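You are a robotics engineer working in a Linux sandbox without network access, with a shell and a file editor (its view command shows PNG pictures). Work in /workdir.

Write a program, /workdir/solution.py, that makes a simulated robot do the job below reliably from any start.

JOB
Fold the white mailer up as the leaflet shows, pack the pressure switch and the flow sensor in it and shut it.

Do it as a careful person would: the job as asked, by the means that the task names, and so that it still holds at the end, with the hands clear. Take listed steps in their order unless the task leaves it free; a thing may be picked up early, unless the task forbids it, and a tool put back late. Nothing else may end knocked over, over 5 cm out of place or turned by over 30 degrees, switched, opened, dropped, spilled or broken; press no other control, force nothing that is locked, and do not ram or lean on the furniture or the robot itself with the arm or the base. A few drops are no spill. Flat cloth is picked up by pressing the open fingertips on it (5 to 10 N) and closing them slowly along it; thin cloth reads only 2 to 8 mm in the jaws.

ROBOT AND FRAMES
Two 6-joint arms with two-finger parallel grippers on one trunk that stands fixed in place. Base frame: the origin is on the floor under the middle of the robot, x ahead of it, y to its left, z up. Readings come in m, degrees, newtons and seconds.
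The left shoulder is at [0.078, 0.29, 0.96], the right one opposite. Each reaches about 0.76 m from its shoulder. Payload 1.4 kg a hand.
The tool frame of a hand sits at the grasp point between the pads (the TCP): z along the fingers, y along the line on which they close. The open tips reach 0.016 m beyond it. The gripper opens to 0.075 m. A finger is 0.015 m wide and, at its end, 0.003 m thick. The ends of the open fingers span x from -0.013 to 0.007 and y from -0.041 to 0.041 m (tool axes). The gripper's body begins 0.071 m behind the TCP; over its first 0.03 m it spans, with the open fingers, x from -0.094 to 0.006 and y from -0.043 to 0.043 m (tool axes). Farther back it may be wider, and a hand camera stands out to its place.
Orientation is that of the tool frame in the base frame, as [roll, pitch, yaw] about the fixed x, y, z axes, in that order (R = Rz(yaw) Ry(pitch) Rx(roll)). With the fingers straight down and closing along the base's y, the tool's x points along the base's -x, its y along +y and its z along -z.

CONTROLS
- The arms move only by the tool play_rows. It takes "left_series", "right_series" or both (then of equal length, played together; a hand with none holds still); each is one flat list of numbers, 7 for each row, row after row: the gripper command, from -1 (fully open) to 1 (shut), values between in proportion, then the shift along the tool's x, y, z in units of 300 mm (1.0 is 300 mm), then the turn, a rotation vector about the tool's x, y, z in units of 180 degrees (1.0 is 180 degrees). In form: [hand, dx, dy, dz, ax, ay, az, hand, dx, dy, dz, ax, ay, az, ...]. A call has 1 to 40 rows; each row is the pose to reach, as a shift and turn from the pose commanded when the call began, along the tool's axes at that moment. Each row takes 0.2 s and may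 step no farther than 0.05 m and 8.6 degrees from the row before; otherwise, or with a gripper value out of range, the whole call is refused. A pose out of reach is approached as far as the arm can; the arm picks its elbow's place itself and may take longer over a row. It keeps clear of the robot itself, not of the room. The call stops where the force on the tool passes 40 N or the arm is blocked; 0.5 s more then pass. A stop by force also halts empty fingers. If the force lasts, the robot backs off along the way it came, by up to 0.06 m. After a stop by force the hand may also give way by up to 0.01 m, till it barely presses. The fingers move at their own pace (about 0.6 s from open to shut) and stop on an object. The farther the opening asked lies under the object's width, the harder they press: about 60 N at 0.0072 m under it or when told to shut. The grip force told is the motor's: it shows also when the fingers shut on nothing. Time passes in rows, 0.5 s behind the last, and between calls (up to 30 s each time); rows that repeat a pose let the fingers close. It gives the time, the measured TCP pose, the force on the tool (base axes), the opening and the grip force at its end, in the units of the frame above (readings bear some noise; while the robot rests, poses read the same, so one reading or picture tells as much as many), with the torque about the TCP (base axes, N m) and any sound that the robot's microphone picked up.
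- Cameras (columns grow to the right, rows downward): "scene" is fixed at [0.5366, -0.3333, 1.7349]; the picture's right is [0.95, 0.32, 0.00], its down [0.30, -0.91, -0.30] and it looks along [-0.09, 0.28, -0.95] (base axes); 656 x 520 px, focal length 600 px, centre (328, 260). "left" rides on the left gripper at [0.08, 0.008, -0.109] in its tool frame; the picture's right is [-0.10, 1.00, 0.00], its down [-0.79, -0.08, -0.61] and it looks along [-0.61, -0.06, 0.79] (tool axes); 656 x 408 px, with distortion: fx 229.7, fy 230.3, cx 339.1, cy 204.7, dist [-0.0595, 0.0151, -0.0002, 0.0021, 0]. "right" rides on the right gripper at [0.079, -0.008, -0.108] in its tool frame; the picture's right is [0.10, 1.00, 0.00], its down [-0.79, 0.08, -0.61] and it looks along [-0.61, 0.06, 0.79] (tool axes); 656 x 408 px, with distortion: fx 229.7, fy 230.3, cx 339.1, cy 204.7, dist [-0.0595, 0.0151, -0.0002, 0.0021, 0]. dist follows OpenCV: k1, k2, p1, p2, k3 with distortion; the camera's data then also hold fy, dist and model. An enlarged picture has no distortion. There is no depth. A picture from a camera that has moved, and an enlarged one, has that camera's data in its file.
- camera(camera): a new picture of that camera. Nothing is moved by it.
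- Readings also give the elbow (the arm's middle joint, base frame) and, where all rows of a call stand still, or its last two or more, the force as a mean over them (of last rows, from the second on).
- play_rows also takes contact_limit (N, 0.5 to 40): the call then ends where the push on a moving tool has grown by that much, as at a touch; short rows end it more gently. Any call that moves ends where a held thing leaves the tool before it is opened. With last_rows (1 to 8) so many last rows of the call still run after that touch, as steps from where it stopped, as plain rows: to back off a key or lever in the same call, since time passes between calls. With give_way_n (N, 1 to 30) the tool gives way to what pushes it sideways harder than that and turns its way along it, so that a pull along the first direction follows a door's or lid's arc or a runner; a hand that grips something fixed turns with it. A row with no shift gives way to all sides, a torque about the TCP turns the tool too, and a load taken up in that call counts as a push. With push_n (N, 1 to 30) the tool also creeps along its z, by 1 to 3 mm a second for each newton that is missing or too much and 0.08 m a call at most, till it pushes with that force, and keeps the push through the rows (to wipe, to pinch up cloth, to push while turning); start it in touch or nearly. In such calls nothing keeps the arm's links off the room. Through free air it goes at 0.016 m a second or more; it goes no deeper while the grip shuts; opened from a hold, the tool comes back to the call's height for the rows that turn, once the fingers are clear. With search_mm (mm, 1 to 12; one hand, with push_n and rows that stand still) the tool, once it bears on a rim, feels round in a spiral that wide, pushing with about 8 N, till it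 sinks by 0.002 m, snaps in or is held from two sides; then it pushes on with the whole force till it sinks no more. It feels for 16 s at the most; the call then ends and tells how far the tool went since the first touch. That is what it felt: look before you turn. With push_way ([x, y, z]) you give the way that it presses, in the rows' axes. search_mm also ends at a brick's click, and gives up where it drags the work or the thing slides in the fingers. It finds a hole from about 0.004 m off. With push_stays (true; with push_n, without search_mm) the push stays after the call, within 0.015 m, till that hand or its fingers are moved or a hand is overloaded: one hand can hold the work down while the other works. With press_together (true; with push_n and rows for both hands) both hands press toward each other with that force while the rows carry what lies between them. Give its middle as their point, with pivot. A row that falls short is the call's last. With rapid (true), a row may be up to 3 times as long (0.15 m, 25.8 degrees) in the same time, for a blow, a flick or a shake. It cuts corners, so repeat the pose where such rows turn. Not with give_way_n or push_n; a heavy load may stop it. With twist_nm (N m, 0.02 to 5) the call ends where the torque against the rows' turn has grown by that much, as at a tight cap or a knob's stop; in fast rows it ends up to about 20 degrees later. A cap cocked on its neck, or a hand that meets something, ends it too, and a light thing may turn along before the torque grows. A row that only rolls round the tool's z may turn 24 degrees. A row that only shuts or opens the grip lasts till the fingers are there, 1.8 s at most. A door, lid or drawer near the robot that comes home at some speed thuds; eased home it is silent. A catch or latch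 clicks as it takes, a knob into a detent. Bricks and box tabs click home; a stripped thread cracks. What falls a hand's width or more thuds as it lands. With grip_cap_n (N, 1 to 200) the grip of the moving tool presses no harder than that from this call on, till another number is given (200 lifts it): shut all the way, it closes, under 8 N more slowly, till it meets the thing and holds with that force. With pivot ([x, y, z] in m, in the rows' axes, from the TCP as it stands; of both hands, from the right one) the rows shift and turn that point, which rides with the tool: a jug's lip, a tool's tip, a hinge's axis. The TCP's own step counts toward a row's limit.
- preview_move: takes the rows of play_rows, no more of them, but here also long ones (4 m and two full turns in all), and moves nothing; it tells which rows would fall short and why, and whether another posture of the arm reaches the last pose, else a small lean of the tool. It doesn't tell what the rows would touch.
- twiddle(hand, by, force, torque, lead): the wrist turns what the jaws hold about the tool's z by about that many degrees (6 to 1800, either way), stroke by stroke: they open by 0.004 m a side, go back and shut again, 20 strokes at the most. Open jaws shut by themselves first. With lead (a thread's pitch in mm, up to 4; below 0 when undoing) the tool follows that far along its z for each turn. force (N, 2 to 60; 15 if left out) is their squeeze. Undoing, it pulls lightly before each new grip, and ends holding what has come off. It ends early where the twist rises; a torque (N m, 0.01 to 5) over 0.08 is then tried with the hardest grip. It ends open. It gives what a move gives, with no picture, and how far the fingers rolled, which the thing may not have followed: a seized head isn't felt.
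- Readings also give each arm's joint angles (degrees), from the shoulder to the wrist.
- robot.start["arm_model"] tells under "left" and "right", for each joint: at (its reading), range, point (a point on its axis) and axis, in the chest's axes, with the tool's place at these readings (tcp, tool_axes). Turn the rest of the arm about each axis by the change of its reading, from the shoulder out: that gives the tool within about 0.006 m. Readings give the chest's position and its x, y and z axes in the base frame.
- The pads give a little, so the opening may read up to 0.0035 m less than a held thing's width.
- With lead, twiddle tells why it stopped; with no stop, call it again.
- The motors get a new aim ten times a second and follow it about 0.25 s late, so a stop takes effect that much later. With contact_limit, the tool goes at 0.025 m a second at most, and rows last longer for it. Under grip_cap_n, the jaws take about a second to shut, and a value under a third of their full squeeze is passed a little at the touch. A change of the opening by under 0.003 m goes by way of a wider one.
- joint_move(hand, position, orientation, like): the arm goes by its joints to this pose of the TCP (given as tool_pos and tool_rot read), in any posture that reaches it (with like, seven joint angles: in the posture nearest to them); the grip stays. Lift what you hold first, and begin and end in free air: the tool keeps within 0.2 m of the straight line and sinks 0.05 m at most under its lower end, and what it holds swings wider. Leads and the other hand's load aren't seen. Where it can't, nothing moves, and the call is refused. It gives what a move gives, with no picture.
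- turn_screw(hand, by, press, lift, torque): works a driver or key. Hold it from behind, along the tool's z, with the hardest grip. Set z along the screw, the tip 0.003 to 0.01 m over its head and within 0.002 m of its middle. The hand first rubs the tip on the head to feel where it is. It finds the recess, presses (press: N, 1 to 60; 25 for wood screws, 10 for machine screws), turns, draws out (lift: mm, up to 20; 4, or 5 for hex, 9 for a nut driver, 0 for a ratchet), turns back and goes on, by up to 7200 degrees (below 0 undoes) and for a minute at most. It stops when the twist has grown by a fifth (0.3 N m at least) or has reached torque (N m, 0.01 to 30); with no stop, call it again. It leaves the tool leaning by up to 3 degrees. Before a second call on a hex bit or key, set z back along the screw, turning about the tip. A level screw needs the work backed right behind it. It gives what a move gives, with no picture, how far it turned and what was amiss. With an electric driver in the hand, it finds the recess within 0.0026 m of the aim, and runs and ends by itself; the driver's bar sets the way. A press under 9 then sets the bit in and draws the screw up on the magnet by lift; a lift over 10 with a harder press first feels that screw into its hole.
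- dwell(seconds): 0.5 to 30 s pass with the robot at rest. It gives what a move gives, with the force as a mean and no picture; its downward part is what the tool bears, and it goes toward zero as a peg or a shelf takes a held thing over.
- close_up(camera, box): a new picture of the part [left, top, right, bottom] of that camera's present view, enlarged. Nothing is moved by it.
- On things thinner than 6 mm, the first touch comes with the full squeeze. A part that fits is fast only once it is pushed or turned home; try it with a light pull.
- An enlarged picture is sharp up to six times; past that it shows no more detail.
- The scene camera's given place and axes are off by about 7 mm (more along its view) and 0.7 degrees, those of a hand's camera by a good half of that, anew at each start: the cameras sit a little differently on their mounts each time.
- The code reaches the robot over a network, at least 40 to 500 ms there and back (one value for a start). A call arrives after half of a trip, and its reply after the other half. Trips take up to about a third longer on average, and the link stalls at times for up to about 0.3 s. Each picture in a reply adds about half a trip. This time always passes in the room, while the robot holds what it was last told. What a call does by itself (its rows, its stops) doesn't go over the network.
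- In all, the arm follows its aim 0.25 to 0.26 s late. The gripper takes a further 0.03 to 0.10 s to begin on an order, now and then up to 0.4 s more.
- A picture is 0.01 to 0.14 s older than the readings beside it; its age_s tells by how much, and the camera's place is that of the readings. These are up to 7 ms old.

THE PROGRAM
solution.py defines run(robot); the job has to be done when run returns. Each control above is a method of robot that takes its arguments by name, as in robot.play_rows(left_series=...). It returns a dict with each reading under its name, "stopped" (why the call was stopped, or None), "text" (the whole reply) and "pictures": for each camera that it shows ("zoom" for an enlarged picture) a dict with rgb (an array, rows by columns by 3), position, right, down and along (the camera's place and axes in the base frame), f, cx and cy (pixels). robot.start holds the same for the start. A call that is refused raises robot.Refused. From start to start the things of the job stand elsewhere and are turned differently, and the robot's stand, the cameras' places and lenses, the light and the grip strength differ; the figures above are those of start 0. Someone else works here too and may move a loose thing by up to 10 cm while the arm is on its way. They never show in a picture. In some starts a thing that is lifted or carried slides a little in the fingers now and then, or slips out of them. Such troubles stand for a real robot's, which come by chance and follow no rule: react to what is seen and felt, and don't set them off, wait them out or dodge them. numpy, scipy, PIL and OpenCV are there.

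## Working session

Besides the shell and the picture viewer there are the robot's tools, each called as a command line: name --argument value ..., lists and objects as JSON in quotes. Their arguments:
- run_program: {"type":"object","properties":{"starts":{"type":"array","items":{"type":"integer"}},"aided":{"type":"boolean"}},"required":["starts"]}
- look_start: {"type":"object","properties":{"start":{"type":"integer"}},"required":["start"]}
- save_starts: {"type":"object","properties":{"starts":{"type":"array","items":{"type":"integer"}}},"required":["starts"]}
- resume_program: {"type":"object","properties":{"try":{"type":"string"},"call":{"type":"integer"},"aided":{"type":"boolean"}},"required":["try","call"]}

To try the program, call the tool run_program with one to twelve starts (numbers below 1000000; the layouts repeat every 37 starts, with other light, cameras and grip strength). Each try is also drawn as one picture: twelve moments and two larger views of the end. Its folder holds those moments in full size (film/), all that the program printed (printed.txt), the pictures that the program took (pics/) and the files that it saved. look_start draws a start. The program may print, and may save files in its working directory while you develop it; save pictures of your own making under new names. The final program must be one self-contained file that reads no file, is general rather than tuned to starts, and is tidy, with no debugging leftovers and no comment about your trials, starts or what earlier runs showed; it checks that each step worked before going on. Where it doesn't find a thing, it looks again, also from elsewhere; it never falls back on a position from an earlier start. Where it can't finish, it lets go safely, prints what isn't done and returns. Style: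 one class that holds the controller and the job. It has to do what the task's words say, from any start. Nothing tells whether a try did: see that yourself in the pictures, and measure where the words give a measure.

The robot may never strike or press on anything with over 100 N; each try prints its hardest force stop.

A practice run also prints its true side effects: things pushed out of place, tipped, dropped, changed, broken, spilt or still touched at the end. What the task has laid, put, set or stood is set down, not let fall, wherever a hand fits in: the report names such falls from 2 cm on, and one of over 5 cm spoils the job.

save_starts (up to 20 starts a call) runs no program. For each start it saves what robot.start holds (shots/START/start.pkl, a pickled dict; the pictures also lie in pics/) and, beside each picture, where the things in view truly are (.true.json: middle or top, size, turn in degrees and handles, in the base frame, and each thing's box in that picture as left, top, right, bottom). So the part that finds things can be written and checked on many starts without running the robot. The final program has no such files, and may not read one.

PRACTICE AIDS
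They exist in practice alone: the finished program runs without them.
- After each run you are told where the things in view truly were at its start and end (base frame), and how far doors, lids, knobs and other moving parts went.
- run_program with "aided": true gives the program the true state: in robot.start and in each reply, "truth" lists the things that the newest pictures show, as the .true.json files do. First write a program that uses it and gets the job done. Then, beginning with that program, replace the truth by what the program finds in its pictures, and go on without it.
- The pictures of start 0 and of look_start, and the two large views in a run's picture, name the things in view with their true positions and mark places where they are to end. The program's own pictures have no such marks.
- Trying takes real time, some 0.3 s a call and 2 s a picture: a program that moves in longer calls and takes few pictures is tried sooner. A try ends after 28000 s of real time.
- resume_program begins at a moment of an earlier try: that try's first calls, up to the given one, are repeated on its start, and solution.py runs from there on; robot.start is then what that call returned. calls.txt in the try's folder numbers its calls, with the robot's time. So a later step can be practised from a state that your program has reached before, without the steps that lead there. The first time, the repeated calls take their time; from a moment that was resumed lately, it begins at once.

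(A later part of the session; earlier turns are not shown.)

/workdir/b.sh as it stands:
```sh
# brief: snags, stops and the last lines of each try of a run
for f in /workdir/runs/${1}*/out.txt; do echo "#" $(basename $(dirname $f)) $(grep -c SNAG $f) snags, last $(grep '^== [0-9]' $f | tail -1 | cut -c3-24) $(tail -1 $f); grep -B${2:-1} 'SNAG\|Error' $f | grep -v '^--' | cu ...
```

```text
truly, at the start (base frame, m): white mailer middle [0.315, 0.061, 0.741], turned -42.0 degrees; pressure switch middle [0.678, -0.069, 0.754], turned 149.0 degrees; white mailer inside top [0.318, 0.064, 0.743], turned -42.0 degrees; flow sensor middle [0.626, -0.142, 0.754], turned 139.0 degrees; white mailer right front ear middle [0.34, -0.065, 0.741], turned to -0.0 degrees (shut 90.0, open 0.0); white mailer back wall middle [0.368, 0.12, 0.741], turned to -0.0 degrees (shut 90.0, open 0.0); white mailer left back ear middle [0.291, 0.187, 0.741], turned to 0.0 degrees (shut 90.0, open 0.0); white mailer left outer wall middle [0.233, 0.135, 0.741], turned to -0.0 degrees (shut 90.0, open 0.0); white mailer right inner wall middle [0.443, -0.053, 0.741], turned to -0.0 degrees (shut 90.0, open 0.0); white mailer right wall top middle [0.421, -0.033, 0.741], turned to -0.0 degrees (shut 90.0, open 0.0); white mailer right outer wall middle [0.398, -0.013, 0.741], turned to -0.0 degrees (shut 90.0, open 0.0); white mailer left wall top middle [0.21, 0.156, 0.741], turned to -0.0 degrees (shut 90.0, open 0.0); white mailer left lid wing middle [0.352, 0.24, 0.741], turned to 0.0 degrees (shut 90.0, open 0.0); white mailer lid middle [0.42, 0.178, 0.741], turned to -0.0 degrees (shut 90.0, open 0.0); white mailer front wall middle [0.263, 0.003, 0.741], turned to 0.0 degrees (shut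 90.0, open 0.0); white mailer left front ear middle [0.187, 0.072, 0.741], turned to -0.0 degrees (shut 90.0, open 0.0)
truly, at the end (base frame, m): white mailer middle [0.529, 0.033, 0.741], turned -87.0 degrees; white mailer inside top [0.533, 0.033, 0.743], turned -87.0 degrees; mailer leaflet middle [0.582, 0.449, 0.873], turned -45.0 degrees; white mailer left front ear middle [0.495, 0.111, 0.768], turned to 89.4 degrees (shut 90.0, open 0.0); white mailer left wall top middle [0.524, 0.113, 0.797], turned to 80.3 degrees (shut 90.0, open 0.0); white mailer left outer wall middle [0.524, 0.116, 0.769], turned to 89.6 degrees (shut 90.0, open 0.0); white mailer left inner wall middle [0.524, 0.109, 0.771], turned to 98.8 degrees (shut 90.0, open 0.0); white mailer left lid wing middle [0.526, 0.1, 0.775], turned to 103.3 degrees (shut 90.0, open 0.0)
truly, parts that move: white mailer right front ear turns from 90 (shut) to 0 (open) degrees: -0 at the start, -0.5 to 91.4 on the way, 89.4 at the end; white mailer back wall turns from 90 (shut) to 0 (open) degrees: -0 at the start, -0.1 to 92.7 on the way, 91.1 at the end; white mailer left back ear turns from 90 (shut) to 0 (open) degrees: 0 at the start, -0.5 to 92.7 on the way, 89.5 at the end; white mailer left outer wall turns from 90 (shut) to 0 (open) degrees: -0 at the start, -0 to 90.1 on the way, 89.6 at the end; white mailer right inner wall turns from 90 (shut) to 0 (open) degrees: -0 at the start, -0 to 107.6 on the way, 97.9 at the end; white mailer right wall top turns from 90 (shut) to 0 (open) degrees: -0 at the start, -0.4 to 99.4 on the way, 81.3 at the end; white mailer right outer wall turns from 90 (shut) to 0 (open) degrees: -0 at the start, -0.1 to 90.4 on the way, 89.6 at the end; white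 mailer left wall top turns from 90 (shut) to 0 (open) degrees: -0 at the start, -0 to 98.7 on the way, 80.3 at the end
Trying to roll and lock the right wall: the front wall does not stay upright.
Trying to roll and lock the right wall: the tab did not click home.
The mailer is folded, packed and shut.

start 83: the program ran to its end; ended at 779 s after 356 calls; force stops 1, the hardest at 40 N; side effects: none; picture: runs/130_start83/film.png
truly, at the start (base frame, m): white mailer middle [0.337, 0.155, 0.741], turned -79.0 degrees; pressure switch middle [0.514, -0.062, 0.754], turned -113.0 degrees; white mailer inside top [0.341, 0.156, 0.743], turned -79.0 degrees; flow sensor middle [0.593, -0.104, 0.754], turned -123.0 degrees; white mailer left outer wall middle [0.316, 0.264, 0.741], turned to -0.0 degrees (shut 90.0, open 0.0); white mailer right inner wall middle [0.369, -0.013, 0.741], turned to -0.0 degrees (shut 90.0, open 0.0); white mailer left wall top middle [0.31, 0.295, 0.741], turned to -0.0 degrees (shut 90.0, open 0.0); white mailer left front ear middle [0.241, 0.241, 0.741], turned to -0.0 degrees (shut 90.0, open 0.0); white mailer left back ear middle [0.394, 0.27, 0.741], turned to 0.0 degrees (shut 90.0, open 0.0); white mailer left inner wall middle [0.305, 0.324, 0.741], turned to -0.0 degrees (shut 90.0, open 0.0); white mailer right wall top middle [0.363, 0.016, 0.741], turned to -0.0 degrees (shut 90.0, open 0.0); white mailer front wall middle [0.259, 0.141, 0.741], turned to 0.0 degrees (shut 90.0, open 0.0); white mailer back wall middle [0.415, 0.17, 0.741], turned to -0.0 degrees (shut 90.0, open 0.0); white mailer right front ear middle [0.28, 0.04, 0.741], turned to -0.0 degrees (shut 90.0, open 0.0);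 white mailer right outer wall middle [0.357, 0.046, 0.741], turned to -0.0 degrees (shut 90.0, open 0.0); white mailer left lid wing middle [0.474, 0.275, 0.741], turned to 0.0 degrees (shut 90.0, open 0.0)
truly, at the end (base frame, m): white mailer middle [0.418, 0.01, 0.741], turned -98.0 degrees; white mailer left front ear middle [0.4, 0.094, 0.768], turned to 89.4 degrees (shut 90.0, open 0.0); white mailer left wall top middle [0.429, 0.09, 0.797], turned to 81.1 degrees (shut 90.0, open 0.0); white mailer left outer wall middle [0.429, 0.093, 0.769], turned to 89.6 degrees (shut 90.0, open 0.0); white mailer right wall top middle [0.406, -0.069, 0.797], turned to 80.6 degrees (shut 90.0, open 0.0); white mailer right front ear middle [0.377, -0.065, 0.768], turned to 89.4 degrees (shut 90.0, open 0.0); white mailer left inner wall middle [0.428, 0.086, 0.771], turned to 98.0 degrees (shut 90.0, open 0.0); mailer leaflet middle [0.614, 0.457, 0.873], turned -62.0 degrees; white mailer right outer wall middle [0.406, -0.072, 0.769], turned to 89.6 degrees (shut 90.0, open 0.0); white mailer left lid wing middle [0.428, 0.077, 0.775], turned to 103.3 degrees (shut 90.0, open 0.0); white mailer right inner wall middle [0.407, -0.065, 0.771], turned to 98.5 degrees (shut 90.0, open 0.0); white mailer right lid wing middle [0.409, -0.056, 0.775], turned to 103.3 degrees (shut 90.0, open 0.0); white mailer front wall middle [0.366, 0.018, 0.769], turned to 89.1 degrees (shut 90.0, open 0.0); white mailer tuck flap middle [0.37, 0.017, 0.768], turned to 87.6 degrees (shut 90.0, open 0.0); white mailer lid middle [0.419, 0.01, 0.794], turned to 91.9 degrees (shut 90.0, open 0.0)
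truly, parts that move: white mailer left outer wall turns from 90 (shut) to 0 (open) degrees: -0 at the start, -0 to 90.2 on the way, 89.6 at the end; white mailer right inner wall turns from 90 (shut) to 0 (open) degrees: -0 at the start, -0 to 104.6 on the way, 98.5 at the end; white mailer left wall top turns from 90 (shut) to 0 (open) degrees: -0 at the start, -0 to 96.5 on the way, 81.1 at the end; white mailer left front ear turns from 90 (shut) to 0 (open) degrees: -0 at the start, -0.8 to 90.7 on the way, 89.4 at the end; white mailer left back ear turns from 90 (shut) to 0 (open) degrees: 0 at the start, 0 to 91.2 on the way, 89.4 at the end; white mailer left inner wall turns from 90 (shut) to 0 (open) degrees: -0 at the start, -0 to 107.8 on the way, 98 at the end; white mailer right wall top turns from 90 (shut) to 0 (open) degrees: -0 at the start, -0.2 to 98.8 on the way, 80.6 at the end; white mailer front wall turns from 90 (shut) to 0 (open) degrees: 0 at the start, 0 to 92.8 on the way, 89.1 at the end
Trying to make room: stopped in row 2 (right hand): the force on the tool passed its limit at 40 N (the readings are from after the stop); the commanded pose is now the measured one.
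The mailer is folded, packed and shut.

start 85: the program ran to its end; ended at 702 s after 357 calls; force stops 0; side effects: none; picture: runs/130_start85/film.png
truly, at the start (base frame, m): white mailer middle [0.289, 0.131, 0.741], turned -76.0 degrees; pressure switch middle [0.545, -0.115, 0.754], turned -112.0 degrees; white mailer inside top [0.293, 0.132, 0.743], turned -76.0 degrees; flow sensor middle [0.625, -0.155, 0.754], turned -122.0 degrees; white mailer left back ear middle [0.339, 0.25, 0.741], turned to 0.0 degrees (shut 90.0, open 0.0); white mailer back wall middle [0.366, 0.151, 0.741], turned to -0.0 degrees (shut 90.0, open 0.0); white mailer left outer wall middle [0.262, 0.239, 0.741], turned to -0.0 degrees (shut 90.0, open 0.0); white mailer left lid wing middle [0.419, 0.259, 0.741], turned to 0.0 degrees (shut 90.0, open 0.0); white mailer left wall top middle [0.254, 0.269, 0.741], turned to -0.0 degrees (shut 90.0, open 0.0); white mailer lid middle [0.441, 0.17, 0.741], turned to -0.0 degrees (shut 90.0, open 0.0); white mailer left inner wall middle [0.247, 0.298, 0.741], turned to -0.0 degrees (shut 90.0, open 0.0); white mailer left front ear middle [0.189, 0.211, 0.741], turned to -0.0 degrees (shut 90.0, open 0.0); white mailer front wall middle [0.213, 0.112, 0.741], turned to 0.0 degrees (shut 90.0, open 0.0); white mailer right back ear middle [0.39, 0.051, 0.741], turned to 0.0 degrees (shut 90.0, open 0.0); white mailer tuck flap middle [0.512, 0.188, 0.741], turned to -0.0 degrees (shut 90.0, open 0.0); white mailer right lid wing middle [0.464, 0.081, 0.741], turned to 0.0 degrees (shut 90.0, open 0.0)
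truly, at the end (base frame, m): white mailer middle [0.437, -0.023, 0.741], turned -101.0 degrees; mailer leaflet middle [0.59, 0.37, 0.873], turned -58.0 degrees; white mailer right wall top middle [0.422, -0.101, 0.797], turned to 79.8 degrees (shut 90.0, open 0.0); white mailer right outer wall middle [0.421, -0.105, 0.769], turned to 89.6 degrees (shut 90.0, open 0.0); white mailer right inner wall middle [0.423, -0.098, 0.771], turned to 99.4 degrees (shut 90.0, open 0.0); white mailer right lid wing middle [0.425, -0.089, 0.775], turned to 103.3 degrees (shut 90.0, open 0.0); white mailer left front ear middle [0.424, 0.062, 0.768], turned to 89.4 degrees (shut 90.0, open 0.0); white mailer left wall top middle [0.453, 0.056, 0.797], turned to 80.7 degrees (shut 90.0, open 0.0); white mailer left outer wall middle [0.454, 0.059, 0.769], turned to 89.6 degrees (shut 90.0, open 0.0); white mailer left inner wall middle [0.452, 0.052, 0.771], turned to 98.5 degrees (shut 90.0, open 0.0); white mailer left lid wing middle [0.451, 0.043, 0.775], turned to 103.3 degrees (shut 90.0, open 0.0); white mailer front wall middle [0.386, -0.013, 0.769], turned to 89.1 degrees (shut 90.0, open 0.0); white mailer tuck flap middle [0.39, -0.013, 0.768], turned to 88.0 degrees (shut 90.0, open 0.0); white mailer lid middle [0.438, -0.023, 0.794], turned to 91.5 degrees (shut 90.0, open 0.0)
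truly, parts that move: white mailer left back ear turns from 90 (shut) to 0 (open) degrees: 0 at the start, -0.2 to 91.2 on the way, 89.5 at the end; white mailer back wall turns from 90 (shut) to 0 (open) degrees: -0 at the start, -0.1 to 91.1 on the way, 91.1 at the end; white mailer left outer wall turns from 90 (shut) to 0 (open) degrees: -0 at the start, -0 to 90.4 on the way, 89.6 at the end; white mailer left lid wing turns from 90 (shut) to 0 (open) degrees: 0 at the start, 0 to 172 on the way, 103.3 at the end; white mailer left wall top turns from 90 (shut) to 0 (open) degrees: -0 at the start, -0 to 97.2 on the way, 80.7 at the end; white mailer lid turns from 90 (shut) to 0 (open) degrees: -0 at the start, -6.2 to 91.5 on the way, 91.5 at the end; white mailer left inner wall turns from 90 (shut) to 0 (open) degrees: -0 at the start, -0 to 107.9 on the way, 98.5 at the end; white mailer left front ear turns from 90 (shut) to 0 (open) degrees: -0 at the start, -0.8 to 90.6 on the way, 89.4 at the end
The mailer is folded, packed and shut.

start 87: the program ran to its end; ended at 615 s after 278 calls; force stops 0; side effects: none; picture: runs/130_start87/film.png
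truly, at the start (base frame, m): white mailer middle [0.407, 0.102, 0.741], turned -32.0 degrees; pressure switch middle [0.701, -0.039, 0.754], turned -169.0 degrees; white mailer inside top [0.409, 0.106, 0.743], turned -32.0 degrees; flow sensor middle [0.71, -0.128, 0.754], turned -179.0 degrees; white mailer left back ear middle [0.362, 0.223, 0.741], turned to 0.0 degrees (shut 90.0, open 0.0); white mailer left outer wall middle [0.313, 0.162, 0.741], turned to -0.0 degrees (shut 90.0, open 0.0); white mailer left wall top middle [0.287, 0.178, 0.741], turned to -0.0 degrees (shut 90.0, open 0.0); white mailer left inner wall middle [0.261, 0.194, 0.741], turned to -0.0 degrees (shut 90.0, open 0.0); white mailer back wall middle [0.449, 0.169, 0.741], turned to -0.0 degrees (shut 90.0, open 0.0); white mailer left lid wing middle [0.413, 0.284, 0.741], turned to 0.0 degrees (shut 90.0, open 0.0); white mailer left front ear middle [0.279, 0.091, 0.741], turned to -0.0 degrees (shut 90.0, open 0.0); white mailer lid middle [0.49, 0.234, 0.741], turned to -0.0 degrees (shut 90.0, open 0.0); white mailer front wall middle [0.364, 0.036, 0.741], turned to 0.0 degrees (shut 90.0, open 0.0); white mailer right back ear middle [0.535, 0.113, 0.741], turned to 0.0 degrees (shut 90.0, open 0.0); white mailer right outer wall middle [0.5, 0.043, 0.741], turned to -0.0 degrees (shut 90.0, open 0.0); white mailer tuck flap middle [0.53, 0.297, 0.741], turned to -0.0 degrees (shut 90.0, open 0.0)
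truly, at the end (base frame, m): white mailer middle [0.55, 0.032, 0.741], turned -85.0 degrees; white mailer left front ear middle [0.514, 0.109, 0.768], turned to 89.4 degrees (shut 90.0, open 0.0); white mailer left wall top middle [0.543, 0.111, 0.797], turned to 82.4 degrees (shut 90.0, open 0.0); white mailer left outer wall middle [0.543, 0.115, 0.769], turned to 89.5 degrees (shut 90.0, open 0.0); white mailer left inner wall middle [0.543, 0.108, 0.771], turned to 96.8 degrees (shut 90.0, open 0.0); white mailer left lid wing middle [0.546, 0.099, 0.775], turned to 103.3 degrees (shut 90.0, open 0.0)
truly, parts that move: white mailer left back ear turns from 90 (shut) to 0 (open) degrees: 0 at the start, 0 to 90.3 on the way, 89.4 at the end; white mailer left outer wall turns from 90 (shut) to 0 (open) degrees: -0 at the start, -0 to 90.3 on the way, 89.5 at the end; white mailer left wall top turns from 90 (shut) to 0 (open) degrees: -0 at the start, -0 to 98.7 on the way, 82.4 at the end; white mailer left inner wall turns from 90 (shut) to 0 (open) degrees: -0 at the start, -0 to 109.7 on the way, 96.8 at the end; white mailer back wall turns from 90 (shut) to 0 (open) degrees: -0 at the start, -0 to 91.4 on the way, 90.4 at the end; white mailer left lid wing turns from 90 (shut) to 0 (open) degrees: 0 at the start, 0 to 172 on the way, 103.3 at the end; white mailer left front ear turns from 90 (shut) to 0 (open) degrees: -0 at the start, -0.8 to 90.1 on the way, 89.4 at the end; white mailer lid turns from 90 (shut) to 0 (open) degrees: -0 at the start, -8.2 to 92.3 on the way, 92.3 at the end
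The mailer is folded, packed and shut.

start 89: the program ran to its end; ended at 672 s after 324 calls; force stops 0; side effects: none; picture: runs/130_start89/film.png
truly, at the start (base frame, m): white mailer middle [0.352, 0.068, 0.741], turned -59.0 degrees; pressure switch middle [0.627, -0.244, 0.754], turned -33.0 degrees; white mailer inside top [0.355, 0.07, 0.743], turned -59.0 degrees; flow sensor middle [0.682, -0.173, 0.754], turned -43.0 degrees; white mailer left outer wall middle [0.294, 0.163, 0.741], turned to -0.0 degrees (shut 90.0, open 0.0); white mailer front wall middle [0.285, 0.027, 0.741], turned to 0.0 degrees (shut 90.0, open 0.0); white mailer left front ear middle [0.232, 0.115, 0.741], turned to -0.0 degrees (shut 90.0, open 0.0); white mailer back wall middle [0.419, 0.109, 0.741], turned to -0.0 degrees (shut 90.0, open 0.0); white mailer left wall top middle [0.278, 0.189, 0.741], turned to -0.0 degrees (shut 90.0, open 0.0); white mailer left back ear middle [0.365, 0.196, 0.741], turned to 0.0 degrees (shut 90.0, open 0.0); white mailer left inner wall middle [0.262, 0.215, 0.741], turned to -0.0 degrees (shut 90.0, open 0.0); white mailer right outer wall middle [0.41, -0.027, 0.741], turned to -0.0 degrees (shut 90.0, open 0.0); white mailer right front ear middle [0.339, -0.06, 0.741], turned to -0.0 degrees (shut 90.0, open 0.0); white mailer right back ear middle [0.471, 0.021, 0.741], turned to 0.0 degrees (shut 90.0, open 0.0); white mailer lid middle [0.485, 0.15, 0.741], turned to -0.0 degrees (shut 90.0, open 0.0); white mailer left lid wing middle [0.438, 0.228, 0.741], turned to 0.0 degrees (shut 90.0, open 0.0)
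truly, at the end (base frame, m): white mailer middle [0.515, -0.05, 0.741], turned -93.0 degrees; white mailer right wall top middle [0.511, -0.13, 0.797], turned to 79.8 degrees (shut 90.0, open 0.0); white mailer right outer wall middle [0.51, -0.134, 0.769], turned to 89.6 degrees (shut 90.0, open 0.0); white mailer right inner wall middle [0.511, -0.127, 0.771], turned to 99.4 degrees (shut 90.0, open 0.0); white mailer right lid wing middle [0.513, -0.118, 0.775], turned to 103.3 degrees (shut 90.0, open 0.0); mailer leaflet middle [0.656, 0.296, 0.873], turned -46.0 degrees; white mailer front wall middle [0.464, -0.047, 0.769], turned to 89.1 degrees (shut 90.0, open 0.0); white mailer tuck flap middle [0.467, -0.047, 0.768], turned to 87.6 degrees (shut 90.0, open 0.0)
truly, parts that move: white mailer left outer wall turns from 90 (shut) to 0 (open) degrees: -0 at the start, -0 to 90 on the way, 89.6 at the end; white mailer front wall turns from 90 (shut) to 0 (open) degrees: 0 at the start, 0 to 92.8 on the way, 89.1 at the end; white mailer left front ear turns from 90 (shut) to 0 (open) degrees: -0 at the start, -1 to 89.5 on the way, 89.4 at the end; white mailer back wall turns from 90 (shut) to 0 (open) degrees: -0 at the start, -0.1 to 91.4 on the way, 90.8 at the end; white mailer left wall top turns from 90 (shut) to 0 (open) degrees: -0 at the start, -0 to 93.9 on the way, 80 at the end; white mailer left back ear turns from 90 (shut) to 0 (open) degrees: 0 at the start, -0.5 to 89.5 on the way, 89.5 at the end; white mailer left inner wall turns from 90 (shut) to 0 (open) degrees: -0 at the start, -0 to 109.7 on the way, 99.1 at the end; white mailer right outer wall turns from 90 (shut) to 0 (open) degrees: -0 at the start, -0.1 to 90.4 on the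 way, 89.6 at the end
The mailer is folded, packed and shut.

start 93: the program ran to its end; ended at 275 s after 124 calls; force stops 1, the hardest at 40 N; side effects: none; picture: runs/130_start93/film.png
truly, at the start (base frame, m): white mailer middle [0.364, 0.011, 0.741], turned 23.0 degrees; pressure switch middle [0.593, -0.02, 0.754], turned -151.0 degrees; white mailer inside top [0.362, 0.015, 0.743], turned 23.0 degrees; flow sensor middle [0.631, -0.101, 0.754], turned -161.0 degrees; white mailer back wall middle [0.333, 0.084, 0.741], turned to -0.0 degrees (shut 90.0, open 0.0); white mailer lid middle [0.303, 0.155, 0.741], turned to -0.0 degrees (shut 90.0, open 0.0); white mailer left back ear middle [0.239, 0.043, 0.741], turned to 0.0 degrees (shut 90.0, open 0.0); white mailer left lid wing middle [0.218, 0.12, 0.741], turned to 0.0 degrees (shut 90.0, open 0.0); white mailer right back ear middle [0.428, 0.122, 0.741], turned to 0.0 degrees (shut 90.0, open 0.0); white mailer right lid wing middle [0.388, 0.191, 0.741], turned to 0.0 degrees (shut 90.0, open 0.0); white mailer left outer wall middle [0.261, -0.032, 0.741], turned to -0.0 degrees (shut 90.0, open 0.0); white mailer tuck flap middle [0.274, 0.223, 0.741], turned to -0.0 degrees (shut 90.0, open 0.0); white mailer left wall top middle [0.233, -0.044, 0.741], turned to -0.0 degrees (shut 90.0, open 0.0); white mailer right outer wall middle [0.466, 0.054, 0.741], turned to -0.0 degrees (shut 90.0, open 0.0); white mailer front wall middle [0.394, -0.061, 0.741], turned to 0.0 degrees (shut 90.0, open 0.0); white mailer left front ear middle [0.299, -0.1, 0.741], turned to -0.0 degrees (shut 90.0, open 0.0)
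truly, at the end (base frame, m): white mailer middle [0.34, 0.018, 0.742], turned 18.0 degrees; pressure switch middle [0.593, -0.02, 0.754], turned -151.0 degrees; white mailer inside top [0.339, 0.022, 0.743], turned 18.0 degrees; flow sensor middle [0.631, -0.101, 0.754], turned -161.0 degrees; white mailer tuck flap middle [0.269, 0.236, 0.742], turned to 0.4 degrees (shut 90.0, open 0.0); white mailer lid middle [0.292, 0.167, 0.742], turned to 0.1 degrees (shut 90.0, open 0.0); white mailer right lid wing middle [0.379, 0.196, 0.742], turned to 0.1 degrees (shut 90.0, open 0.0); white mailer left lid wing middle [0.204, 0.138, 0.742], turned to 0.4 degrees (shut 90.0, open 0.0); mailer leaflet middle [0.561, 0.369, 0.873], turned -44.0 degrees; white mailer left front ear middle [0.267, -0.088, 0.742], turned to 0.0 degrees (shut 90.0, open 0.0); white mailer back wall middle [0.316, 0.093, 0.742], turned to -0.1 degrees (shut 90.0, open 0.0); white mailer right back ear middle [0.413, 0.123, 0.742], turned to 0.0 degrees (shut 90.0, open 0.0); white mailer left back ear middle [0.219, 0.06, 0.742], turned to 0.2 degrees (shut 90.0, open 0.0); white mailer front wall middle [0.365, -0.057, 0.742], turned to 0.0 degrees (shut 90.0, open 0.0); white mailer left inner wall middle [0.177, -0.036, 0.742], turned to -0.0 degrees (shut 90.0, open 0.0); white mailer left wall top middle [0.205, -0.026, 0.742], turned to -0.0 degrees (shut 90.0, open 0.0)
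truly, parts that move: white mailer back wall turns from 90 (shut) to 0 (open) degrees: -0 at the start, -0.1 to -0 on the way, -0.1 at the end; white mailer lid turns from 90 (shut) to 0 (open) degrees: -0 at the start, -0 to 0.1 on the way, 0.1 at the end; white mailer left back ear turns from 90 (shut) to 0 (open) degrees: 0 at the start, 0 to 0.2 on the way, 0.2 at the end; white mailer left lid wing turns from 90 (shut) to 0 (open) degrees: 0 at the start, 0 to 0.4 on the way, 0.4 at the end; white mailer right back ear turns from 90 (shut) to 0 (open) degrees: 0 at the start, 0 to 0 on the way, 0 at the end; white mailer right lid wing turns from 90 (shut) to 0 (open) degrees: 0 at the start, 0 to 0.1 on the way, 0.1 at the end; white mailer left outer wall turns from 90 (shut) to 0 (open) degrees: -0 at the start, -0 to -0 on the way, 0 at the end; white mailer tuck flap turns from 90 (shut) to 0 (open) degrees: -0 at the start, -0 to 0.4 on the way, 0.4 at the end
Trying to make room: stopped in row 4 (left hand): the force on the tool passed its limit at 40 N (the readings are from after the stop); the commanded pose is now the measured one.
Trying to make room: an arm could not follow.
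Trying to make room: there is no room to slide the blank.
Trying to make room: there is no room to slide the blank.

start 97: the program ran to its end; ended at 588 s after 277 calls; force stops 0; side effects: none; picture: runs/130_start97/film.png
truly, at the start (base frame, m): white mailer middle [0.394, 0.166, 0.741], turned -42.0 degrees; pressure switch middle [0.65, 0.019, 0.754], turned -161.0 degrees; white mailer inside top [0.396, 0.169, 0.743], turned -42.0 degrees; flow sensor middle [0.673, -0.068, 0.754], turned -171.0 degrees; white mailer left outer wall middle [0.311, 0.241, 0.741], turned to -0.0 degrees (shut 90.0, open 0.0); white mailer left wall top middle [0.289, 0.262, 0.741], turned to -0.0 degrees (shut 90.0, open 0.0); white mailer left inner wall middle [0.266, 0.282, 0.741], turned to -0.0 degrees (shut 90.0, open 0.0); white mailer left back ear middle [0.37, 0.292, 0.741], turned to 0.0 degrees (shut 90.0, open 0.0); white mailer left front ear middle [0.266, 0.178, 0.741], turned to -0.0 degrees (shut 90.0, open 0.0); white mailer back wall middle [0.447, 0.225, 0.741], turned to -0.0 degrees (shut 90.0, open 0.0); white mailer front wall middle [0.341, 0.108, 0.741], turned to 0.0 degrees (shut 90.0, open 0.0); white mailer left lid wing middle [0.431, 0.344, 0.741], turned to 0.0 degrees (shut 90.0, open 0.0); white mailer lid middle [0.499, 0.282, 0.741], turned to -0.0 degrees (shut 90.0, open 0.0); white mailer right outer wall middle [0.476, 0.091, 0.741], turned to -0.0 degrees (shut 90.0, open 0.0); white mailer right back ear middle [0.522, 0.155, 0.741], turned to 0.0 degrees (shut 90.0, open 0.0); white mailer right front ear middle [0.417, 0.04, 0.741], turned to -0.0 degrees (shut 90.0, open 0.0)
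truly, at the end (base frame, m): white mailer middle [0.411, 0.142, 0.741], turned -23.0 degrees; pressure switch middle [0.673, 0.035, 0.754], turned 176.0 degrees; white mailer inside top [0.413, 0.146, 0.743], turned -23.0 degrees; flow sensor middle [0.635, -0.034, 0.754], turned 169.0 degrees; calibration tray middle [0.668, -0.01, 0.746], turned 171.0 degrees; white mailer right front ear middle [0.472, 0.082, 0.769], turned to 89.4 degrees (shut 90.0, open 0.0); white mailer right wall top middle [0.485, 0.111, 0.797], turned to 81.8 degrees (shut 90.0, open 0.0); white mailer right outer wall middle [0.488, 0.109, 0.769], turned to 89.5 degrees (shut 90.0, open 0.0); white mailer right inner wall middle [0.481, 0.112, 0.771], turned to 97.4 degrees (shut 90.0, open 0.0); white mailer left lid wing middle [0.352, 0.238, 0.846], turned to -0.0 degrees (shut 90.0, open 0.0); white mailer right back ear middle [0.497, 0.139, 0.769], turned to 89.4 degrees (shut 90.0, open 0.0); white mailer right lid wing middle [0.521, 0.165, 0.846], turned to 0.0 degrees (shut 90.0, open 0.0); white mailer front wall middle [0.39, 0.094, 0.769], turned to 86.8 degrees (shut 90.0, open 0.0); white mailer tuck flap middle [0.442, 0.213, 0.918], turned to 0.0 degrees (shut 90.0, open 0.0); white mailer left wall top middle [0.337, 0.174, 0.797], turned to 80.6 degrees (shut 90.0, open 0.0); white mailer lid middle [0.436, 0.201, 0.846], turned to -6.2 degrees (shut 90.0, open 0.0)
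truly, parts that move: white mailer left outer wall turns from 90 (shut) to 0 (open) degrees: -0 at the start, -0 to 90.4 on the way, 89.5 at the end; white mailer left wall top turns from 90 (shut) to 0 (open) degrees: -0 at the start, -0 to 98.7 on the way, 80.6 at the end; white mailer left inner wall turns from 90 (shut) to 0 (open) degrees: -0 at the start, -0 to 109.1 on the way, 98.6 at the end; white mailer left back ear turns from 90 (shut) to 0 (open) degrees: 0 at the start, 0 to 90.7 on the way, 89.4 at the end; white mailer left front ear turns from 90 (shut) to 0 (open) degrees: -0 at the start, -0.9 to 90.8 on the way, 89.4 at the end; white mailer back wall turns from 90 (shut) to 0 (open) degrees: -0 at the start, -0 to 91.8 on the way, 86.1 at the end; white mailer front wall turns from 90 (shut) to 0 (open) degrees: 0 at the start, 0 to 92.8 on the way, 86.8 at the end; white mailer left lid wing turns from 90 (shut) to 0 (open) degrees: 0 at the start, 0 to 1.4 on the way, -0 at the end
Trying to pack the first item: the flow sensor has been moved.
Trying to pack the first item: the flow sensor has been moved.
Trying to pack the first item: the flow sensor has been moved.
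Trying to pack the first item: the flow sensor has been moved.

start 100: the program ran to its end; ended at 787 s after 345 calls; force stops 0; side effects: none; picture: runs/130_start100/film.png
truly, at the start (base frame, m): white mailer middle [0.357, 0.033, 0.741], turned -69.0 degrees; pressure switch middle [0.706, -0.106, 0.754], turned -177.0 degrees; white mailer inside top [0.361, 0.035, 0.743], turned -69.0 degrees; flow sensor middle [0.703, -0.196, 0.754], turned 173.0 degrees; white mailer left outer wall middle [0.317, 0.137, 0.741], turned to -0.0 degrees (shut 90.0, open 0.0); white mailer front wall middle [0.284, 0.005, 0.741], turned to 0.0 degrees (shut 90.0, open 0.0); white mailer left front ear middle [0.248, 0.1, 0.741], turned to -0.0 degrees (shut 90.0, open 0.0); white mailer left wall top middle [0.305, 0.165, 0.741], turned to -0.0 degrees (shut 90.0, open 0.0); white mailer back wall middle [0.431, 0.062, 0.741], turned to -0.0 degrees (shut 90.0, open 0.0); white mailer left back ear middle [0.392, 0.157, 0.741], turned to 0.0 degrees (shut 90.0, open 0.0); white mailer left inner wall middle [0.295, 0.193, 0.741], turned to -0.0 degrees (shut 90.0, open 0.0); white mailer right outer wall middle [0.398, -0.07, 0.741], turned to -0.0 degrees (shut 90.0, open 0.0); white mailer right front ear middle [0.322, -0.09, 0.741], turned to -0.0 degrees (shut 90.0, open 0.0); white mailer right back ear middle [0.467, -0.034, 0.741], turned to 0.0 degrees (shut 90.0, open 0.0); white mailer left lid wing middle [0.47, 0.176, 0.741], turned to 0.0 degrees (shut 90.0, open 0.0); white mailer lid middle [0.503, 0.091, 0.741], turned to -0.0 degrees (shut 90.0, open 0.0)
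truly, at the end (base frame, m): white mailer middle [0.49, -0.049, 0.741], turned -91.0 degrees; white mailer right front ear middle [0.459, -0.128, 0.768], turned to 89.4 degrees (shut 90.0, open 0.0); white mailer right wall top middle [0.488, -0.129, 0.797], turned to 83.0 degrees (shut 90.0, open 0.0); mailer leaflet middle [0.62, 0.303, 0.873], turned -44.0 degrees; white mailer right outer wall middle [0.488, -0.133, 0.769], turned to 89.5 degrees (shut 90.0, open 0.0); white mailer right inner wall middle [0.488, -0.126, 0.771], turned to 96.2 degrees (shut 90.0, open 0.0); white mailer right lid wing middle [0.49, -0.117, 0.775], turned to 103.3 degrees (shut 90.0, open 0.0); white mailer front wall middle [0.438, -0.048, 0.769], turned to 89.2 degrees (shut 90.0, open 0.0); white mailer tuck flap middle [0.442, -0.048, 0.768], turned to 87.4 degrees (shut 90.0, open 0.0)
truly, parts that move: white mailer left outer wall turns from 90 (shut) to 0 (open) degrees: -0 at the start, -0 to 90.3 on the way, 89.6 at the end; white mailer front wall turns from 90 (shut) to 0 (open) degrees: 0 at the start, 0 to 92.8 on the way, 89.2 at the end; white mailer left front ear turns from 90 (shut) to 0 (open) degrees: -0 at the start, -0.6 to 89.8 on the way, 89.4 at the end; white mailer left wall top turns from 90 (shut) to 0 (open) degrees: -0 at the start, -0 to 98.2 on the way, 80.5 at the end; white mailer back wall turns from 90 (shut) to 0 (open) degrees: -0 at the start, -0 to 91.4 on the way, 90.7 at the end; white mailer left back ear turns from 90 (shut) to 0 (open) degrees: 0 at the start, -0.1 to 90 on the way, 89.4 at the end; white mailer left inner wall turns from 90 (shut) to 0 (open) degrees: -0 at the start, -0 to 108 on the way, 98.7 at the end; white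 mailer right outer wall turns from 90 (shut) to 0 (open) degrees: -0 at the start, -0 to 90.3 on the way, 89.5 at the end
The mailer is folded, packed and shut.

start 101: the program ran to its end; ended at 640 s after 331 calls; force stops 0; side effects: mailer front is still touched; pressure switch was dropped, not set down; pressure switch was let fall 6 cm into its place; picture: runs/130_start101/film.png
truly, at the start (base frame, m): white mailer middle [0.35, 0.16, 0.741], turned -7.0 degrees; pressure switch middle [0.57, -0.089, 0.754], turned 43.0 degrees; white mailer inside top [0.351, 0.164, 0.743], turned -7.0 degrees; flow sensor middle [0.514, -0.019, 0.754], turned 33.0 degrees; white mailer back wall middle [0.36, 0.238, 0.741], turned to -0.0 degrees (shut 90.0, open 0.0); white mailer left back ear middle [0.258, 0.249, 0.741], turned to 0.0 degrees (shut 90.0, open 0.0); white mailer front wall middle [0.341, 0.081, 0.741], turned to 0.0 degrees (shut 90.0, open 0.0); white mailer left outer wall middle [0.24, 0.173, 0.741], turned to -0.0 degrees (shut 90.0, open 0.0); white mailer right back ear middle [0.461, 0.224, 0.741], turned to 0.0 degrees (shut 90.0, open 0.0); white mailer right outer wall middle [0.46, 0.146, 0.741], turned to -0.0 degrees (shut 90.0, open 0.0); white mailer lid middle [0.369, 0.315, 0.741], turned to -0.0 degrees (shut 90.0, open 0.0); white mailer left wall top middle [0.209, 0.177, 0.741], turned to -0.0 degrees (shut 90.0, open 0.0); white mailer left front ear middle [0.239, 0.095, 0.741], turned to -0.0 degrees (shut 90.0, open 0.0); white mailer right wall top middle [0.491, 0.142, 0.741], turned to -0.0 degrees (shut 90.0, open 0.0); white mailer right front ear middle [0.442, 0.07, 0.741], turned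 to -0.0 degrees (shut 90.0, open 0.0); white mailer left lid wing middle [0.278, 0.327, 0.741], turned to 0.0 degrees (shut 90.0, open 0.0)
truly, at the end (base frame, m): white mailer middle [0.386, 0.179, 0.741], turned -52.0 degrees; pressure switch middle [0.467, 0.051, 0.75], turned -33.0 degrees; white mailer inside top [0.389, 0.181, 0.743], turned -52.0 degrees; flow sensor middle [0.371, 0.199, 0.753], turned 39.0 degrees; white mailer left front ear middle [0.314, 0.224, 0.767], turned to 89.5 degrees (shut 90.0, open 0.0); white mailer front wall middle [0.345, 0.147, 0.769], turned to 91.0 degrees (shut 90.0, open 0.0); white mailer left inner wall middle [0.338, 0.239, 0.771], turned to 99.3 degrees (shut 90.0, open 0.0); white mailer left wall top middle [0.336, 0.242, 0.797], turned to 79.9 degrees (shut 90.0, open 0.0); white mailer left outer wall middle [0.334, 0.245, 0.769], turned to 89.6 degrees (shut 90.0, open 0.0); white mailer left back ear middle [0.361, 0.261, 0.769], turned to 89.4 degrees (shut 90.0, open 0.0); white mailer back wall middle [0.428, 0.212, 0.769], turned to 85.4 degrees (shut 90.0, open 0.0); white mailer right front ear middle [0.412, 0.098, 0.767], turned to 89.4 degrees (shut 90.0, open 0.0); white mailer right inner wall middle [0.433, 0.119, 0.771], turned to 97.0 degrees (shut 90.0, open 0.0); white mailer right wall top middle [0.435, 0.116, 0.797], turned to 82.2 degrees (shut 90.0, open 0.0); white mailer lid middle [0.437, 0.219, 0.845], turned to -6.0 degrees (shut 90.0, open 0.0); white mailer right outer wall middle [0.437, 0.113, 0.769], turned to 89.5 degrees (shut 90.0, open 0.0)
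truly, parts that move: white mailer back wall turns from 90 (shut) to 0 (open) degrees: -0 at the start, -0.1 to 92.7 on the way, 85.4 at the end; white mailer left back ear turns from 90 (shut) to 0 (open) degrees: 0 at the start, 0 to 90.3 on the way, 89.4 at the end; white mailer front wall turns from 90 (shut) to 0 (open) degrees: 0 at the start, 0 to 92.8 on the way, 91 at the end; white mailer left outer wall turns from 90 (shut) to 0 (open) degrees: -0 at the start, -0 to 90.3 on the way, 89.6 at the end; white mailer right back ear turns from 90 (shut) to 0 (open) degrees: 0 at the start, -0.9 to 89.9 on the way, 89.4 at the end; white mailer right outer wall turns from 90 (shut) to 0 (open) degrees: -0 at the start, -0 to 90.4 on the way, 89.5 at the end; white mailer lid turns from 90 (shut) to 0 (open) degrees: -0 at the start, -10.2 to 5.3 on the way, -6 at the end; white mailer left wall top turns from 90 (shut) to 0 (open) degrees: -0 at the start, -0 to 97.8 on the way, 79.9 at the end
Trying to pack the second item: the pressure switch has slipped out of the jaws.
Trying to pack the second item: there is no room to work.
Trying to pack the second item: there is no room to work.
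Trying to pack the second item: there is no room to work.
```

```bash
cd /workdir; sh b.sh 130 2
```

```text
# 130_start100 0 snags, last 13 fold the wings in == end t=786 cpu=115
# 130_start101 5 snags, last 11 pack the second it == end t=640 cpu=104
   ! 268 stopped stopped in row 9 (right hand): the held thing left the tool;
272 approach: box(0, -2, 0, 0) LOOK 0.82/557
272 do_job: L(-248 30 187)+2+2+0 o0.0 F1 R(28 -8 105)-2-0+2 o0.0 F1 SNAG the pressure switch has slipped out of the jaws ['pack_next', 'stow']
   station 320,-116,-42 -11.2 from 371,173,-50
   station 410,-152,-126 -11.2 from 371,173,-50
286 do_job: L(-45 -52 31)+1+4+1 o2.4 F3 R(356 -453 194)+0+1+1 o0.0 F1 SNAG there is no room to work ['pack_next', 'clear_way', 'carry_for']
   station 320,-116,-42 -11.2 from 374,176,-51
   station 410,-152,-126 -11.2 from 374,176,-51
301 do_job: L(-45 -52 31)+1+3+1 o2.4 F4 R(358 -456 194)-1-0+0 o0.0 F1 SNAG there is no room to work ['pack_next', 'clear_way', 'carry_for']
   station 320,-116,-42 -11.2 from 376,176,-51
   station 410,-152,-126 -11.2 from 376,176,-51
316 do_job: L(-45 -52 31)+2+3+1 o2.4 F2 R(358 -457 194)+3+1-1 o0.0 F1 SNAG there is no room to work ['pack_next', 'clear_way', 'carry_for']
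   station 330,-116,-34 -10.4 from 379,178,-51
   station 330,-116,-34 -10.4 from 379,178,-51
331 do_job: L(-45 -50 31)+1+4+2 o2.6 F3 R(360 -459 194)+1+1+2 o0.0 F1 SNAG there is no room to work ['pack_next', 'clear_way', 'carry_for']
! 268 stopped stopped in row 9 (right hand): the held thing left the tool;
# 130_start79 0 snags, last 13 fold the wings in == end t=615 cpu=98
# 130_start80 0 snags, last 13 fold the wings in == end t=855 cpu=144
# 130_start81 2 snags, last 13 fold the wings in == end t=862 cpu=134
   station 390,28,2 1.4 from 296,5,-45
   ! 61 stopped stopped in row 2 (right hand): the force on the tool passed 
63 do_job: L(-90 175 4)+0+0+0 o0.0 F3 R(141 136 9)+0+0+0 o0.0 F3 ^5.4 box(-7, 33, 28, 0) front? SNAG stopped in row 2 (right hand): the force on the tool passed its limit  ['<lambda>', 'slide_for', 'slide', 'perform', 'bear', 'go'
128 get_under_front: L(-35 -76 14)-3+12-6 o31.7 F20 ^0.5 box(-1, -2, 0, 0)
129 get_under_front: L(-35 -77 73)-1-1-2 o74.9 F2 ^0.5
129 do_job: L(-35 -77 73)-1-1-2 o74.9 F2 ^0.5 R(30 -122 6)-2+0-1 o0.0 F3 SNAG the finger slipped off the front wall's edge ['fold_front', 'get_under_front']
! 61 stopped stopped in row 2 (right hand): the force on the tool passed 
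# 130_start82 2 snags, last 13 fold the wings in == end t=882 cpu=141
182 square_up: R(77 -55 96)+0+1-1 o32.3 F3 box(-1, 0, 2, 0) front=69 feL=88
184 square_up: box(-2, -2, 0, 0) LOOK 0.86/663 beL~92(88)
184 do_job: L(-82 9 17)+1+3+1 o2.0 F2 R(74 -59 96)+0+1-1 o32.3 F3 SNAG the front wall does not stay upright ['first_side', 'square_up', 'check_pinch']
246 lock_side: R(80 -3 33)+4-7-7 o9.2 F7 box(5, -5, -1, 3)
247 lock_side: R(80 -33 90)+0+2-1 o30.4 F2 box(4, -5, -1, 1) front?
247 do_job: L(-84 7 17)+6-5-4 o2.0 F6 R(80 -33 90)+0+2-1 o30.4 F2 front? SNAG the tab did not click home ['first_side', 'lock_side']
# 130_start83 1 snags, last 13 fold the wings in == end t=778 cpu=116
   station 380,148,-22 1.3 from 340,153,-79
   ! 58 stopped stopped in row 2 (right hand): the force on the tool passed 
60 do_job: L(-137 90 6)+0+0+0 o0.0 F2 ^0.4 R(111 75 8)+0+0+0 o0.0 F2 ^-0.5 box(-37, -7, 24, 0) front? SNAG stopped in row 2 (right hand): the force on the tool passed its limit  ['<lambda>', 'slide_for', 'slide', 'perform', 'bear'
! 58 stopped stopped in row 2 (right hand): the force on the tool passed 
# 130_start85 0 snags, last 13 fold the wings in == end t=702 cpu=115
# 130_start87 0 snags, last 13 fold the wings in == end t=615 cpu=93
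# 130_start89 0 snags, last 13 fold the wings in == end t=672 cpu=112
# 130_start93 5 snags, last 1 make room t=274 cpu == end t=274 cpu=73
   ! 65 right hand o row 9 (row 9: the arm would meet the other arm; short by 0.0
   ! 68 stopped stopped in row 4 (left hand): the force on the tool passed i
70 do_job: L(142 7 8)+0+0+0 o0.0 F0 ^2.0 R(-74 143 7)+0+0+0 o0.0 F3 ^1.0 box(-17, 10, -3, 0) front? SNAG stopped in row 4 (left hand): the force on the tool passed its limit a ['<lambda>', 'slide_for', 'slide', 'perform', 'bear', 
   station 360,-32,-34 0.5 from 354,12,20
   ! 99 right hand o row 9 (row 9: the arm would meet the other arm; short by 0.0
101 do_job: L(162 3 70)+0+0+0 o0.0 F1 ^1.8 R(-55 146 56)+0+0+0 o0.0 F1 ^2.5 box(-6, 8, -2, 0) front? SNAG an arm could not follow ['<lambda>', 'slide_for', 'slide', 'perform', 'bear', 'go', 'play']
== 1 make room t=234 cpu=53
   station 360,-32,-34 0.5 from 348,17,18
110 do_job: L(27 388 193)-2+1-1 o0.0 F1 R(-212 -352 190)-2-0+1 o0.0 F2 SNAG there is no room to slide the blank ['<lambda>', 'slide_for', 'slide']
== 1 make room t=255 cpu=59
   station 360,-32,-34 0.5 from 347,16,18
117 do_job: L(27 389 193)-0-0-0 o0.0 F2 R(-210 -352 190)-2-0+2 o0.0 F3 SNAG there is no room to slide the blank ['<lambda>', 'slide_for', 'slide']
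== 1 make room t=274 cpu=66
   station 360,-32,-34 0.5 from 347,16,18
124 do_job: L(27 389 193)-2+1-0 o0.0 F2 R(-210 -352 190)-0-0-1 o0.0 F1 SNAG there is no room to slide the blank ['<lambda>', 'slide_for', 'slide']
! 65 right hand o row 9 (row 9: the arm would meet the other arm; short by 0.
! 68 stopped stopped in row 4 (left hand): the force on the tool passed i
! 99 right hand o row 9 (row 9: the arm would meet the other arm; short by 0.
# 130_start97 5 snags, last 10 pack the first ite == end t=586 cpu=95
   MOVED 200 pres [-54.  36.   0.]
   MOVED 200 flow [-75.  54.   0.]
207 do_job: L(-299 77 187)-1+0-1 o0.0 F1 R(243 -15 72)-1-1-0 o75.0 F6 SNAG the flow sensor has been moved ['pack_next', 'pick']
224 carry_to: R(80 3 37)+1+1+3 o8.7 F3 box(2, -2, -1, 0)
225 leave: R(80 -58 80)+2+1-0 o31.7 F3
229 do_job: L(-243 153 187)-0-0+3 o0.0 F0 R(252 -86 72)-1-0+2 o75.0 F6 back? SNAG the flow sensor has been moved ['pack_next', 'pick']
237 inspect: box(-1, -1, 0, 0) LOOK 0.86/1105
== 10 pack the first item t=530 cpu=86
245 do_job: L(-248 150 187)-2-1-0 o0.0 F2 R(251 -80 72)-3-2+0 o75.0 F5 SNAG the flow sensor has been moved ['pack_next', 'pick']
253 inspect: box(-1, -2, 0, 0) LOOK 0.86/1101
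== 10 pack the first item t=554 cpu=90
261 do_job: L(-248 149 187)+0-2-0 o0.0 F1 R(251 -80 72)-0-2-2 o74.5 F2 back? SNAG the flow sensor has been moved ['pack_next', 'pick']
269 inspect: box(-1, -1, 0, 0) LOOK 0.87/1110
== 10 pack the first item t=579 cpu=93
277 do_job: L(-248 150 187)-0-1-2 o0.0 F1 R(251 -79 72)-1-2+1 o75.0 F5 back? SNAG the flow sensor has been moved ['pack_next', 'pick']
```

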